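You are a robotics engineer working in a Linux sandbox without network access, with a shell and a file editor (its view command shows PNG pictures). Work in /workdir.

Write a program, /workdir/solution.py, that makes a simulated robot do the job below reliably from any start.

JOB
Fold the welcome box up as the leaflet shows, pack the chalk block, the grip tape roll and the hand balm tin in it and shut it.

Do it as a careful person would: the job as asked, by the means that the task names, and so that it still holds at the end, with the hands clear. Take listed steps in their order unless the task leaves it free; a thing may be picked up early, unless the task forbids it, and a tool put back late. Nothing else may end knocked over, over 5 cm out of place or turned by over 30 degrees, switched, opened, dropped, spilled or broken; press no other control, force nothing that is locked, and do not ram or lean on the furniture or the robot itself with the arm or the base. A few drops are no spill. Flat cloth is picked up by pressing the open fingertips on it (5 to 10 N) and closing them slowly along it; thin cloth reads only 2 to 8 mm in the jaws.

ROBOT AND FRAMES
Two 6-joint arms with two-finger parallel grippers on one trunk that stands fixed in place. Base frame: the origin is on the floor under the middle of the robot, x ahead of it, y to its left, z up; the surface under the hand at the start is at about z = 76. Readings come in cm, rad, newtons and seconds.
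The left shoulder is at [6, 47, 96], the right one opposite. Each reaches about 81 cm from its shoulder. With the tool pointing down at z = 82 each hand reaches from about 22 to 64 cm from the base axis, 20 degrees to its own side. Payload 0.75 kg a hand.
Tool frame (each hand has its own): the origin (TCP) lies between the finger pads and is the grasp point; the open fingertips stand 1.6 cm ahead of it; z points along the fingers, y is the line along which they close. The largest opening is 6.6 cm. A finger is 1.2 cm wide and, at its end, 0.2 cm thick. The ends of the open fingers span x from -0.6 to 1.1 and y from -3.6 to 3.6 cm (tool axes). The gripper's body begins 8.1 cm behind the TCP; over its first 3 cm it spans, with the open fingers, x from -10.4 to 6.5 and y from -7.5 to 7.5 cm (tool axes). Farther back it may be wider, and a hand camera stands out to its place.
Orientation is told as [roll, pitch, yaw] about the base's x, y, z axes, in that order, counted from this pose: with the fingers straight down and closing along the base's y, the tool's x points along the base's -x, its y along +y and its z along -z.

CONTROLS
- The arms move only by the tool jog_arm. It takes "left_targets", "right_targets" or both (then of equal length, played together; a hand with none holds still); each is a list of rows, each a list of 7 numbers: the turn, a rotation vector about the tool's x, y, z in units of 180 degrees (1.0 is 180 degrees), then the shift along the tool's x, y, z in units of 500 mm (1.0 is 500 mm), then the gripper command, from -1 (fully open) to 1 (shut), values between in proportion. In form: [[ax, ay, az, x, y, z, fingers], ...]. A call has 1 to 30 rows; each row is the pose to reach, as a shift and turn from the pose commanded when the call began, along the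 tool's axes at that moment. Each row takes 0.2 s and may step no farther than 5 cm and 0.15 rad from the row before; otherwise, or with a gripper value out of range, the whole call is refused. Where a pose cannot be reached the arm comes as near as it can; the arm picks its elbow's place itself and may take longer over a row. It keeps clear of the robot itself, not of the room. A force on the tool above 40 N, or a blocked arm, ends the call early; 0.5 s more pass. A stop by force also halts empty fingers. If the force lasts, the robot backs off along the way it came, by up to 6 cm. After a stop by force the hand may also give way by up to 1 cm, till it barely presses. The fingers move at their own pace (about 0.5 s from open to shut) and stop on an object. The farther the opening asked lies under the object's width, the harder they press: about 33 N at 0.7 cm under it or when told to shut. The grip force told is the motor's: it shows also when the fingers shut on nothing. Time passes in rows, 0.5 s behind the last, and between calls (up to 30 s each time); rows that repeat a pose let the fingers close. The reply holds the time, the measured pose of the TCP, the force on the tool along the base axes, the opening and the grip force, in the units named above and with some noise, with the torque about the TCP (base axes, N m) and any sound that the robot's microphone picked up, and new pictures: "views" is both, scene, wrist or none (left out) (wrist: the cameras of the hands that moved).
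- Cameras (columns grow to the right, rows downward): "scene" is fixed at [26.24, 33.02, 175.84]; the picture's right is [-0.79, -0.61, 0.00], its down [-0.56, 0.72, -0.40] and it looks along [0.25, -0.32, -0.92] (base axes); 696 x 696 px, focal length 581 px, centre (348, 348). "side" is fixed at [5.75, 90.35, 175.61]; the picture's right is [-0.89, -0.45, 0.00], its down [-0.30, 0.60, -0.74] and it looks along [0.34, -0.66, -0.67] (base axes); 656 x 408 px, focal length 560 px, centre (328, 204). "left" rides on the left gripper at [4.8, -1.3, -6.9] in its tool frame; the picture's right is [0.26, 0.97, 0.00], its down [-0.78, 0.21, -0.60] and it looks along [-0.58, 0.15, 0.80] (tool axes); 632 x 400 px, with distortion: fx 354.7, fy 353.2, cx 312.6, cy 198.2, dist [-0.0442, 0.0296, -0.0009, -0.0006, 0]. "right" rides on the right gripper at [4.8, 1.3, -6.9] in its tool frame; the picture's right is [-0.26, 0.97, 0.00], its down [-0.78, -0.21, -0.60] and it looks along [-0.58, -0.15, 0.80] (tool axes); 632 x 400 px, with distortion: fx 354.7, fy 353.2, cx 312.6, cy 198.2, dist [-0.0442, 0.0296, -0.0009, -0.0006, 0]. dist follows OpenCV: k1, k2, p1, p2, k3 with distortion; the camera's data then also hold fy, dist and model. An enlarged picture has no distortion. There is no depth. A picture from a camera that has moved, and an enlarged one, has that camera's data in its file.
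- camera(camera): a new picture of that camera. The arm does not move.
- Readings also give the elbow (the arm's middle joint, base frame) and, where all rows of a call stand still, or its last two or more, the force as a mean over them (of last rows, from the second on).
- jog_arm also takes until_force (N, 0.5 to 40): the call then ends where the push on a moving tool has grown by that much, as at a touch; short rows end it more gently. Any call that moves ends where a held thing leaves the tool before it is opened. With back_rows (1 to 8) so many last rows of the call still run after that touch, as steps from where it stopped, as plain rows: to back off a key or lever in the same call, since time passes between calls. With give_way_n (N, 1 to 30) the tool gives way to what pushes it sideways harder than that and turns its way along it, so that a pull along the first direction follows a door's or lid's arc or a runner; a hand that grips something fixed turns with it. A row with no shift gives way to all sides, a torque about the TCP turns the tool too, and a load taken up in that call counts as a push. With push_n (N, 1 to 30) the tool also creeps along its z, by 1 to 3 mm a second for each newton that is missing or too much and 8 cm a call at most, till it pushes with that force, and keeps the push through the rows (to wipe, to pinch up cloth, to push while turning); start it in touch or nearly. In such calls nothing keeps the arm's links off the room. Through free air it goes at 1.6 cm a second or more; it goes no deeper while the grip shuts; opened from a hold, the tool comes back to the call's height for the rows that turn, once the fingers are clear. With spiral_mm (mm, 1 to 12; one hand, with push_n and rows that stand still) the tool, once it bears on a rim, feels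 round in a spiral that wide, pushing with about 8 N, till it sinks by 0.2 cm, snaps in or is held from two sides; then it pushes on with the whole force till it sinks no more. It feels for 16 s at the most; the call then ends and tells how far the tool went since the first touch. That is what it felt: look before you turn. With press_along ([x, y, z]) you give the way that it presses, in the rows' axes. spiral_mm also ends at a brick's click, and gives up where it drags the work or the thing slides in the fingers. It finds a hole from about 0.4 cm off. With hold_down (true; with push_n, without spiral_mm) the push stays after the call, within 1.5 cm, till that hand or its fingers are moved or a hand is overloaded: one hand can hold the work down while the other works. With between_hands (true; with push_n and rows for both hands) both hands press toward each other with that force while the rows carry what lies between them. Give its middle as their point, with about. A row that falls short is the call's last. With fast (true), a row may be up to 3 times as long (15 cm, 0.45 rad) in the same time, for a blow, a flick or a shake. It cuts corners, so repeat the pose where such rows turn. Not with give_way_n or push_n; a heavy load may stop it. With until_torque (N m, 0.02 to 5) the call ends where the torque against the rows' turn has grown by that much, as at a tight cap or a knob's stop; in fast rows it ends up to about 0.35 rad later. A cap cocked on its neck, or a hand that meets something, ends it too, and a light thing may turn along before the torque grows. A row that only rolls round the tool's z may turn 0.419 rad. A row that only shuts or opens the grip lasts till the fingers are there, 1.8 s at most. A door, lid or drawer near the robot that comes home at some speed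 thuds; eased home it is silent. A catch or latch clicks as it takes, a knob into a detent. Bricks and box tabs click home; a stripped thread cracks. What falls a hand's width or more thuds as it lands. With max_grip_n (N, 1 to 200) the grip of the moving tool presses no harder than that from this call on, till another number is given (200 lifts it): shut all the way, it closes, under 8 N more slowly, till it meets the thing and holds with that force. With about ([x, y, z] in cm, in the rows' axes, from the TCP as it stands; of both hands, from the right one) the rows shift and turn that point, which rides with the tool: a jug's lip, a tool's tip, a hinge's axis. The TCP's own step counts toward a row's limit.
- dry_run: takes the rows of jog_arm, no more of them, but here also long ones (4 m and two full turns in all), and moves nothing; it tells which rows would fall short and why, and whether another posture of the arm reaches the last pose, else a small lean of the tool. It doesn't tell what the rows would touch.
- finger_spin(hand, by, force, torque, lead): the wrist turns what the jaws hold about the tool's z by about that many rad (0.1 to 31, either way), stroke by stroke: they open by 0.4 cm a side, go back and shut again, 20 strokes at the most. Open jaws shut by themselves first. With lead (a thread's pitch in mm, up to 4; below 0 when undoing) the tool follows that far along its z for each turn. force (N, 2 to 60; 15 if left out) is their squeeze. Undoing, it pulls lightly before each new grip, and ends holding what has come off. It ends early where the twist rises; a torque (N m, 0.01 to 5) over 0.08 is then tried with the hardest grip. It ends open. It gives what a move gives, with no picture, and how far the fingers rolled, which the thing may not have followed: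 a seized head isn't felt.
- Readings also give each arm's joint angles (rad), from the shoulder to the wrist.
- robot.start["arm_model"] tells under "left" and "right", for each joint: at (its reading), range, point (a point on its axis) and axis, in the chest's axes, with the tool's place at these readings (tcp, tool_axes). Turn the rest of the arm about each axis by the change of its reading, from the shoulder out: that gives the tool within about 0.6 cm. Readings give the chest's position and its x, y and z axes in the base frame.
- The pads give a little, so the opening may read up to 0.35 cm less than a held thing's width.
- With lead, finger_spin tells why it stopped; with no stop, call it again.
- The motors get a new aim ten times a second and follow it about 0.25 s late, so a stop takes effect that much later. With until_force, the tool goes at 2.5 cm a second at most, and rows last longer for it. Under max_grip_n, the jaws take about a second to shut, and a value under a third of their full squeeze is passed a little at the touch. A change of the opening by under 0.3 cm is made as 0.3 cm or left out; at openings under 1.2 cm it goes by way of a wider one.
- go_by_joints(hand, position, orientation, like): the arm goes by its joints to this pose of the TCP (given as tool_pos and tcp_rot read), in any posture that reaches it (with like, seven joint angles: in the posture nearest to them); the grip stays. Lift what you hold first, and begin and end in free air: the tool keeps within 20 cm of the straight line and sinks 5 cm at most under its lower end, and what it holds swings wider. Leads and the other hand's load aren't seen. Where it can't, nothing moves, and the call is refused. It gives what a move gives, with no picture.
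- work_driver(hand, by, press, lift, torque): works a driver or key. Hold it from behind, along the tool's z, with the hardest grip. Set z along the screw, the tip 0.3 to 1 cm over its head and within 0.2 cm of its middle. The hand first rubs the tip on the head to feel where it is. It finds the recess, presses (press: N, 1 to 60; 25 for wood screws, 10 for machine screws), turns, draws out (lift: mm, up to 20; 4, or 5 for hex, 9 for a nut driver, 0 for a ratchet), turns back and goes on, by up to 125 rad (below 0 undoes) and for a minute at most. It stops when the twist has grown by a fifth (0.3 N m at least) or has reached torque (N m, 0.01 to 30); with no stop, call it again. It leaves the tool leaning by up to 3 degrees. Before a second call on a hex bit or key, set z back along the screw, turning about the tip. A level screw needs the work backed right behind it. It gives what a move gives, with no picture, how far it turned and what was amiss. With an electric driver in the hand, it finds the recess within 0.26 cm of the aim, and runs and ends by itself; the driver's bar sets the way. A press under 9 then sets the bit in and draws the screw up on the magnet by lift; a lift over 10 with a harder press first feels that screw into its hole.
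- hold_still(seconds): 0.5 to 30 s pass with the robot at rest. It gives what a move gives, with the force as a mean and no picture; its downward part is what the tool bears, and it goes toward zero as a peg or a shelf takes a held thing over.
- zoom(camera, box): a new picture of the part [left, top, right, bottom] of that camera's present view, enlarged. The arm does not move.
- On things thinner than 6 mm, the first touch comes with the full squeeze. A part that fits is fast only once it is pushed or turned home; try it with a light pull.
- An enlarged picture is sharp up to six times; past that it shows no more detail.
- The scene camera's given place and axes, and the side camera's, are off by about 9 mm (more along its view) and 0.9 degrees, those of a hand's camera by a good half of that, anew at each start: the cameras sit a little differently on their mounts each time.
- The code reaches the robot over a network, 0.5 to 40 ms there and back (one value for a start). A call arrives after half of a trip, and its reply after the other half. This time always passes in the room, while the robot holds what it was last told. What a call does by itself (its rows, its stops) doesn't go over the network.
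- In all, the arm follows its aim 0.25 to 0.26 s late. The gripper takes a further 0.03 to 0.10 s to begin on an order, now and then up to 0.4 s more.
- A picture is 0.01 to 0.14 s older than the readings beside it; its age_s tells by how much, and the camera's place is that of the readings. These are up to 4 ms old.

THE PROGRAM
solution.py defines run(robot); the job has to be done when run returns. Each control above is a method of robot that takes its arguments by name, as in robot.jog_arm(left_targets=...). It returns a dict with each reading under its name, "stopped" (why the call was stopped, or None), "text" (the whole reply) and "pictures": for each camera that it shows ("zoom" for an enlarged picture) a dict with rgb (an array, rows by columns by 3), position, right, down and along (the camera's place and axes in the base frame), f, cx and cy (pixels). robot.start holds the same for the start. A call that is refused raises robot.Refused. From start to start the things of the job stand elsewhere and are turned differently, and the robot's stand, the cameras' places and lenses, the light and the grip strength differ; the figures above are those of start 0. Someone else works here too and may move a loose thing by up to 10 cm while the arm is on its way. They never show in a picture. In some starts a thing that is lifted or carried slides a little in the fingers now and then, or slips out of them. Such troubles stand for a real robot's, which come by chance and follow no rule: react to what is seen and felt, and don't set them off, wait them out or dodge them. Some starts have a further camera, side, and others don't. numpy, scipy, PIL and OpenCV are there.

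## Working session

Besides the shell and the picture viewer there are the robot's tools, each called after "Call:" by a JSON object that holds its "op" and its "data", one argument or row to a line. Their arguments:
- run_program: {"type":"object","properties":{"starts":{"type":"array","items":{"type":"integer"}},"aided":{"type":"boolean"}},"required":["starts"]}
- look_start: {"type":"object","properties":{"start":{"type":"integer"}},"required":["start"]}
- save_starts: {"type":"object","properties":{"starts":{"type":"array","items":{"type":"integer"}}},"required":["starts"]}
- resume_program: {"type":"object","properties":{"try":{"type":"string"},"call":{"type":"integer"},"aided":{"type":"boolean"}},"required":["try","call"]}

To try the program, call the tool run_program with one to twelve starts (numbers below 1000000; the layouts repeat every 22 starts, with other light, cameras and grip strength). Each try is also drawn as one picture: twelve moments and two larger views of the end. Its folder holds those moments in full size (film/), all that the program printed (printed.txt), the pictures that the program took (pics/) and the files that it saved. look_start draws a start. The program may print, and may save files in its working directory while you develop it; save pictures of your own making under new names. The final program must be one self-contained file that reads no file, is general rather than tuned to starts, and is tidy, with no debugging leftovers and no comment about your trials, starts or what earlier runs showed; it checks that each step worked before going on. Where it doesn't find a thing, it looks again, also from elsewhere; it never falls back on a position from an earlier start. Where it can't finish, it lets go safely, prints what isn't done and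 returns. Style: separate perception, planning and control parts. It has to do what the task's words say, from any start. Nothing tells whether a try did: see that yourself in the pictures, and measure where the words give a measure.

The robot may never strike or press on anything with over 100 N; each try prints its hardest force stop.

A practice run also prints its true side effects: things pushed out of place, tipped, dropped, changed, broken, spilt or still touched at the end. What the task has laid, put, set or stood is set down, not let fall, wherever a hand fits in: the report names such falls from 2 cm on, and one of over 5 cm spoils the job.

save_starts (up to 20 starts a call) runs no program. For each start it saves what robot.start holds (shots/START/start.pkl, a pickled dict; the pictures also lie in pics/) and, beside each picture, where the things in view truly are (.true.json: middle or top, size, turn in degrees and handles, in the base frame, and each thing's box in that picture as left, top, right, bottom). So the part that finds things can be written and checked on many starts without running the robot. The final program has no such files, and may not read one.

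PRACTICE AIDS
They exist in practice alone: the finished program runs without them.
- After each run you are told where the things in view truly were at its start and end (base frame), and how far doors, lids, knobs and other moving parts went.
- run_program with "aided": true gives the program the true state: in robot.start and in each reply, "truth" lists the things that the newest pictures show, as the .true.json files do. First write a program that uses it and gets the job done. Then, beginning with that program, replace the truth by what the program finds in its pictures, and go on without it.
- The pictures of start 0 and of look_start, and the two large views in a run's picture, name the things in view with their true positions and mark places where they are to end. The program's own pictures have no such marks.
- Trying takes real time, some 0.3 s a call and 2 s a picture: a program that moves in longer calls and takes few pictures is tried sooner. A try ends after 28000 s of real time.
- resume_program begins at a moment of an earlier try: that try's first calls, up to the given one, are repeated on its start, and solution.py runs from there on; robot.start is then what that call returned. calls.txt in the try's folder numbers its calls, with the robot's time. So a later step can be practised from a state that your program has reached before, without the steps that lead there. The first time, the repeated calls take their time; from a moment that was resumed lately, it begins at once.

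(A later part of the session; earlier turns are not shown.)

View /workdir/v/m.png

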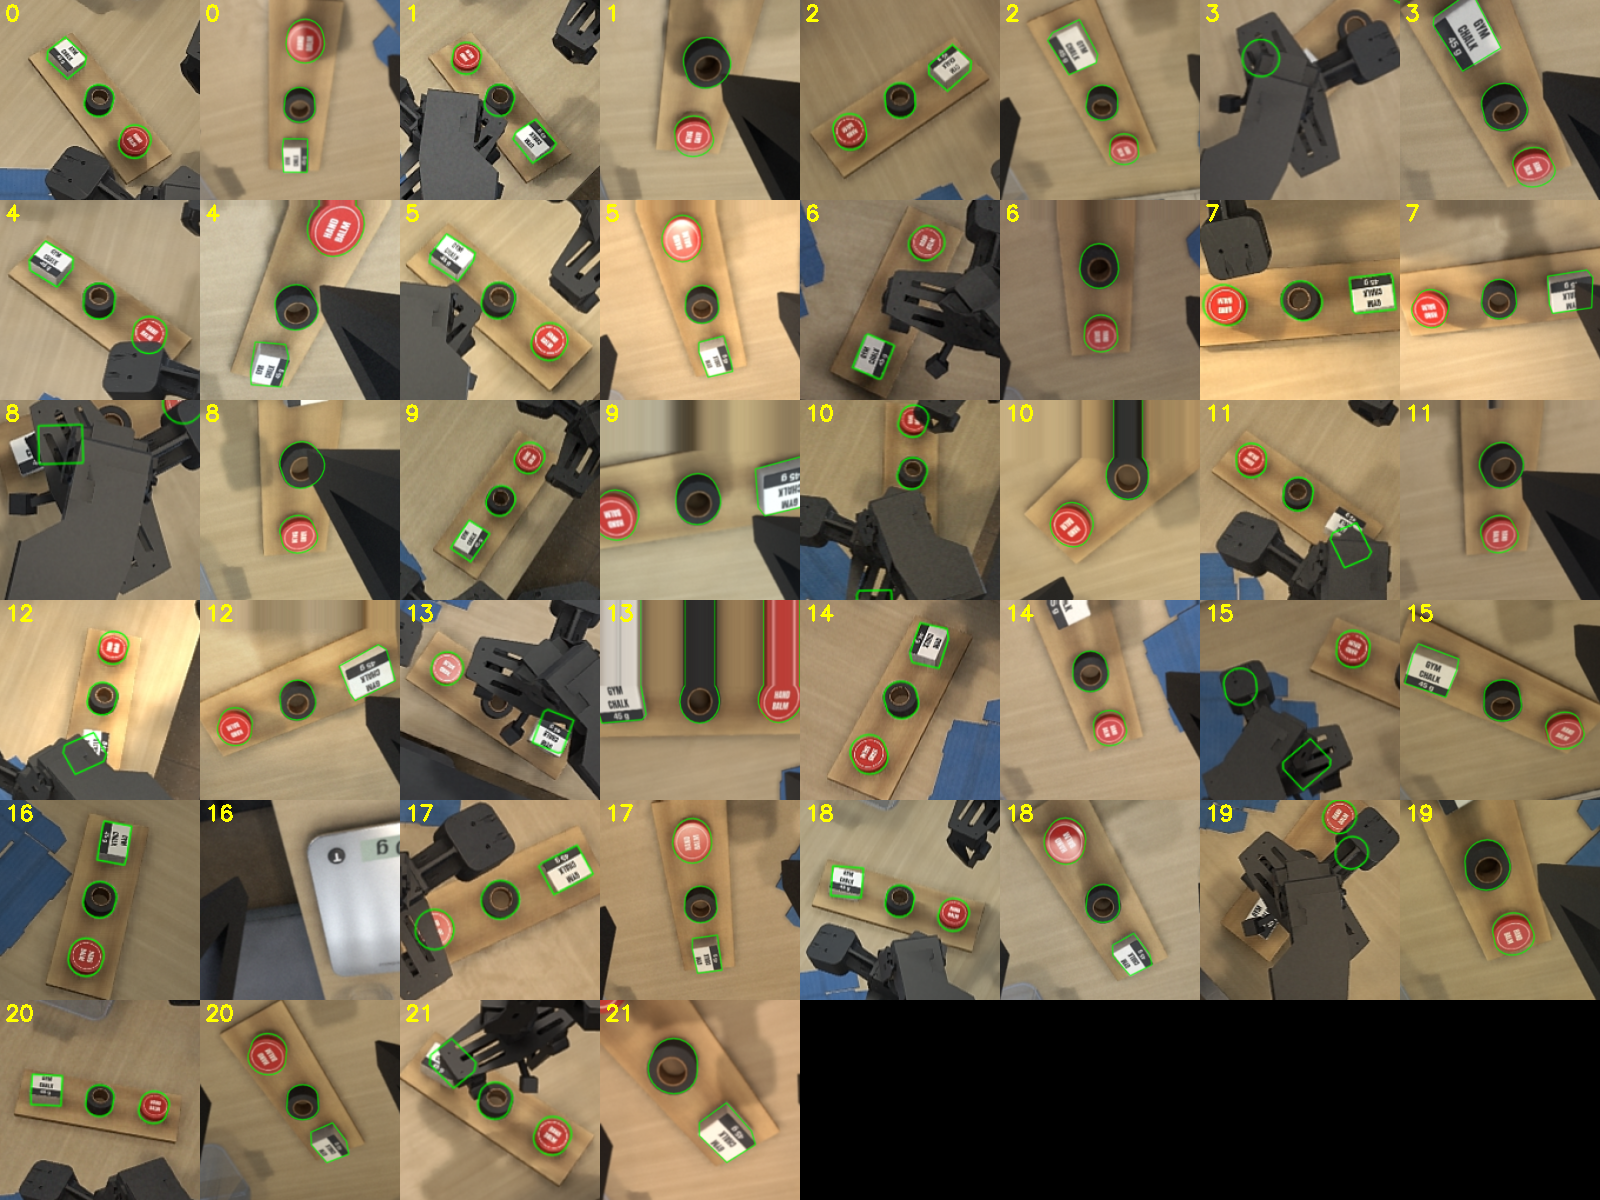

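```bash
cd /workdir; for r in 042 044 045 055 057; do echo "=== $r"; sed -n '/^def trial/,/^RESUME_AT/p' runs/${r}_start0/solution.py | cut -c1-200 | head -24; done; for r in 044 045 057; do echo == $r; grep " see " runs/${r}_start0/log.txt | cut -d'|' -f1 | cut -c1-150; done
```

```text
=== 042
def trial(job):
    job.tracker.loose = []
    job.tracker.expect(job.box.bent({'front': 50, 'top': 63}))
    VERBOSE[0] = False
    job.tow('right side', Box(40, 22, 5))
    job.park(job.left)
    for v in ((0,-15,0),(-90,5,45),(90,5,-45),(-45,-15,30),(45,-15,-30),(0,-35,0)):
        job.calibrate(job.right, job.box.at(0, 0), [v]); tip_doubt(job, job.right, pressing_over(job.box, 35, 25)[-1])
    save(job, 'cal')
    VERBOSE[0] = True
    job.roll_over(); overview(job)

RESUME_AT = 239
=== 044
def trial(job):
    job.tracker.loose = []
    once(job, 'right side', 146, 30)
    once(job, 'left side', 146, 8)
    once(job, 'left side', 146, 30)
    once(job, 'right side', 146, 0)

RESUME_AT = 93
=== 045
def trial(job):
    VERBOSE[0] = False
    job.tracker.loose = []
    for name in ('left front ear', 'left back ear', 'right front ear', 'right back ear'):
        job.fold_ear(name, 65)
    job.fold_flap('top', 76, 172)
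    job.fold_flap('front', 42, 92)
    job.tow('left side', job.box.moved(40, 22, 5))
    job.tow('right side', job.box.moved(40, 22, 5))
    job.park(job.left)
    job.calibrate(job.right, job.box.at(0, 0), ((0,-15,0),(-90,5,45),(90,5,-45),(-45,-15,30),(45,-15,-30),(0,-35,0)))
    save(job, 'cal')

RESUME_AT = 143
=== 055
def trial(job):
    VERBOSE[0] = False
    job.tracker.loose = []
    job.park(job.right)
    job.tracker.expect(job.box.bent({'front': 89.5, 'top': 85, 'inner': 95, 'left side': 89, 'right side': 89, 'left front ear': 90, 'right front ear': 90}), 0.5, stirred=2.0)
    job.inspect(job.box.at(0, 8))
    job.fold_flap('right wing', 80, 146); save(job, 'rw')
    job.fold_flap('left wing', 80, 146); save(job, 'lw')
    job.fold_flap('flap', 55, 115, dwell=0); save(job, 'flap')
    overview(job, rad=28)

RESUME_AT = 363
=== 057
def trial(job):
    VERBOSE[0] = False
    left, right = job.left, job.right
    job.tracker.loose = []
    job.park(job.right)
    job.tracker.expect(job.box.bent({'front': 89.5, 'top': 85, 'inner': 95, 'left side': 89, 'right side': 89, 'left front ear': 90, 'right front ear': 90}), 0.5, stirred=2.0)
    job.inspect(job.box.at(0, 8))
    job.tow('left side', job.box.moved(42, 21, -12))
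    job.fold_flap('left wing', 86, 154); job.fold_flap('right wing', 86, 154)
    job.fold_flap('flap', 55, 120, dwell=0); save(job, 'wings')
    VERBOSE[0] = True
    box = job.box
    plans = {(t, l): pinning(box, t, l) for t in range(25, 55, 5) for l in (10, 20, 30)}
    c = easiest(right.model, plans); pin = plans[c]; print(c, ease(right.model, pin))
    plans = {(f, l): lifting(box, f, l) for l in (0, -15, 15) for f in (1, -1)}
    c = easiest(left.model, {k: p[0] + p[1] for k, p in plans.items()}); setting, lift = plans[c]; print(c, ease(left.model, lift))
    left.travel(setting[0], box.height + 4)
    right.travel(pin[0].shifted(-9 * pin[0].axes[:, 2], 0), TABLE + 18)
    right.follow(pin[:1], pace=1.5); right.follow(pin[1:], wait=2); job.note('pinned', 'right')
    left.follow(setting[1:] + lift[:1], pace=0.7, wait=1); job.note('under')
    for i in (3, 5, 7, 9):
        left.follow(lift[i - 1 - (i == 3):i + 1], pace=1.0, wait=1); job.note('lift %d' % i, 'side')
    SPY.hold_still(seconds=5)
    left.follow(lift[-2:2:-1], pace=1.0, wait=1); job.note('back', 'side')
== 044
106 t318 see left ok [70 70] [37.1 32.8 -4.7] ls=73 rs=84 
119 t351 see left ok [131 132] [37.5 32.8 -4.7] ls=83 rs=83 
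132 t405 see left ok [135 136] [38.1 32.8 -4.5] ls=83 rs=83 
143 t428 see left ok [71 71] [37.1 32.9 -5.2] ls=83 rs=83 
== 045
154 t452 see left ok [136 137] [36.9 33.5 -7.1] ls=78 lfe=72 rs=83 
165 t475 see left ok [221 221] [36.6 32.7 -7.2] ls=74 lfe=71 lbe=73 rs=83 
176 t499 see left ok [119 121] [37.  33.5 -5.6] ls=74 lfe=71 lbe=73 rs=75 rfe=68 
187 t520 see left ok [112 115] [37.5 33.  -4. ] ls=74 lfe=71 lbe=73 rs=72 rfe=67 rbe=73 
197 t547 see left ok [141 148] [37.6 34.6 -4.2] top=16 ls=75 lfe=71 lbe=73? rs=72 rfe=67 rbe=72 
210 t575 see left ok [152 157] [37.7 35.1 -3.9] top=34 ls=75 lfe=71 lbe=73? rs=72 rfe=67 rbe=72 
223 t604 see left ok [144 155] [37.7 35.8 -4. ] top=55 ls=74 lfe=71 lbe=73? rs=72 rfe=67 rbe=72 
237 t642 see left ok [123 134] [38.4 38.8 -4.3] top=73 ls=75 lfe=71 lbe=73? rs=72 rfe=67 rbe=72 
251 t678 see left ok [135 142] [38.7 39.8 -4.1] top=96 ls=75 lfe=72 lbe=72 rs=73 rfe=67 rbe=72 
261 t704 see left ok [234 256] [39.  40.9 -4.1] front=36 top=40? inner=35? ls=75 lfe=71 lbe=72 rs=75 rfe=67 rbe=72 
271 t721 see left ok [226 245] [39.1 42.3 -3.8] front=39 top=42? inner=32? ls=75 lfe=71 lbe=72 rs=75 rfe=67 rbe=72 
284 t750 see left ok [192 204] [39.4 43.6 -3.8] front=51 top=48? inner=32? ls=76 lfe=71 lbe=72 rs=76 rfe=67 rbe=72 
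292 t771 see left ok [150 206] [40.7 22.   4.9] front=52 top=67? inner=14? ls=79 lfe=71 lbe=75 rs=78 rfe=67 rbe=74 
300 t794 see left ok [125 146] [40.2 22.   4.8] front=48 top=67? inner=9? ls=83 lfe=71? lbe=72 rs=82 rfe=68 rbe=72 
304 t806 see right ok [214 245] [40.2 21.9  4.7] front=45 top=72? inner=7? ls=82 lfe=74 lbe=72 rs=83 rfe=68 rbe=72 
306 t811 see right ok [220 249] [40.3 22.1  5.1] front=45 top=74? inner=4? ls=82 lfe=73 lbe=72 rs=83 rfe=68 rbe=72 
309 t820 see right ok [167 168] [40.3 22.   5. ] front=45 top=74 inner=4? ls=82 lfe=74 lbe=72 rs=83 rfe=68 rbe=72 
311 t826 see right ok [277 291] [40.3 22.   5. ] front=46 top=76 ls=82 lfe=77 lbe=72 rs=83 rfe=69 rbe=72 
313 t832 see right ok [204 209] [40.3 22.   5. ] front=46 top=76 ls=82 lfe=78 lbe=72 rs=83 rfe=69 rbe=72 
315 t835 see right ok [187 191] [40.3 22.   5. ] front=46 top=77 ls=82 lfe=78 lbe=72 rs=83 rfe=69 rbe=72 
== 057
370 t915 see left ok [203 204] [40.4 22.1  5.3] front=89 top=85 inner=95? ls=89 lfe=90 lbe=71 rs=89 rfe=90? rbe=71 
378 t933 see left ok [156 156] [ 41.9  21.1 -11.6] front=89 top=84? inner=96? ls=89 lfe=90? lbe=72 rs=89 rfe=90? rbe=71 
388 t962 see left ok [206 209] [ 43.   20.7 -12.3] front=89 top=83? inner=96? ls=89 lfe=90? lbe=72 lw=28 rs=90 rfe=90? rbe=72 
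401 t1001 see left ok [193 206] [ 44.4  19.8 -16.9] front=89 top=83? inner=96? ls=89 lfe=90? lbe=72 lw=77 rs=91 rfe=90? rbe=72 
414 t1037 see left ok [248 250] [ 44.6  19.5 -18.4] front=89 top=83? inner=96? ls=89 lfe=90? lbe=72 lw=94 rs=91 rfe=90? rbe=72 
424 t1069 see left ok [88 88] [ 43.7  19.8 -18.4] front=89 top=83? inner=96? ls=89 lfe=90? lbe=72 lw=94 rs=89 rfe=90? rbe=72 rw=3 
434 t1100 see left ok [87 87] [ 42.7  20.1 -18.5] front=89 top=83? inner=96? ls=89 lfe=90? lbe=72 lw=94 rs=89 rfe=90? rbe=72 rw=19? 
436 t1104 see left ok [170 172] [ 42.7  20.1 -18.6] front=90 top=84? inner=95? ls=89 lfe=90? lbe=72 lw=95 rs=89 rfe=90? rbe=72 rw=20 
439 t1112 see left ok [107 107] [ 42.7  20.1 -18.6] front=90 top=84? inner=95? ls=89 lfe=90? lbe=72 lw=95 rs=89 rfe=90? rbe=72 rw=20 
452 t1143 see left ok [80 81] [ 42.3  20.1 -17.2] front=90 top=84? inner=95? ls=89 lfe=90? lbe=72 lw=95 rs=89 rfe=90? rbe=72 rw=50 
465 t1179 see left ok [75 75] [ 42.2  19.9 -15.9] front=90 top=84? inner=95? ls=89 lfe=90? lbe=72 lw=95 rs=89 rfe=90? rbe=72 rw=99 
475 t1205 see left ok [104 104] [ 42.   18.9 -16.1] front=90 top=84? inner=95? flap=23 ls=89 lfe=90? lbe=72 lw=94 rs=89 rfe=90? rbe=72 rw=99 
477 t1209 see left ok [226 239] [ 42.   18.9 -16.1] front=90 top=84? inner=95? flap=22 ls=89 lfe=90? lbe=71 lw=94 rs=89 rfe=90? rbe=72 rw=99 
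488 t1232 see left ok [107 107] [ 41.9  18.5 -16.2] front=90 top=84? inner=95? flap=62 ls=89 lfe=90? lbe=71 lw=94 rs=89 rfe=90? rbe=72 rw=99 
515 t1287 see left ok [194 198] [ 41.9  18.6 -16.1] front=89 top=84? inner=94? lid=3 flap=62 ls=91 lfe=90? lbe=71 lw=94 rs=89 rfe=89? rbe=72 rw=99 
```

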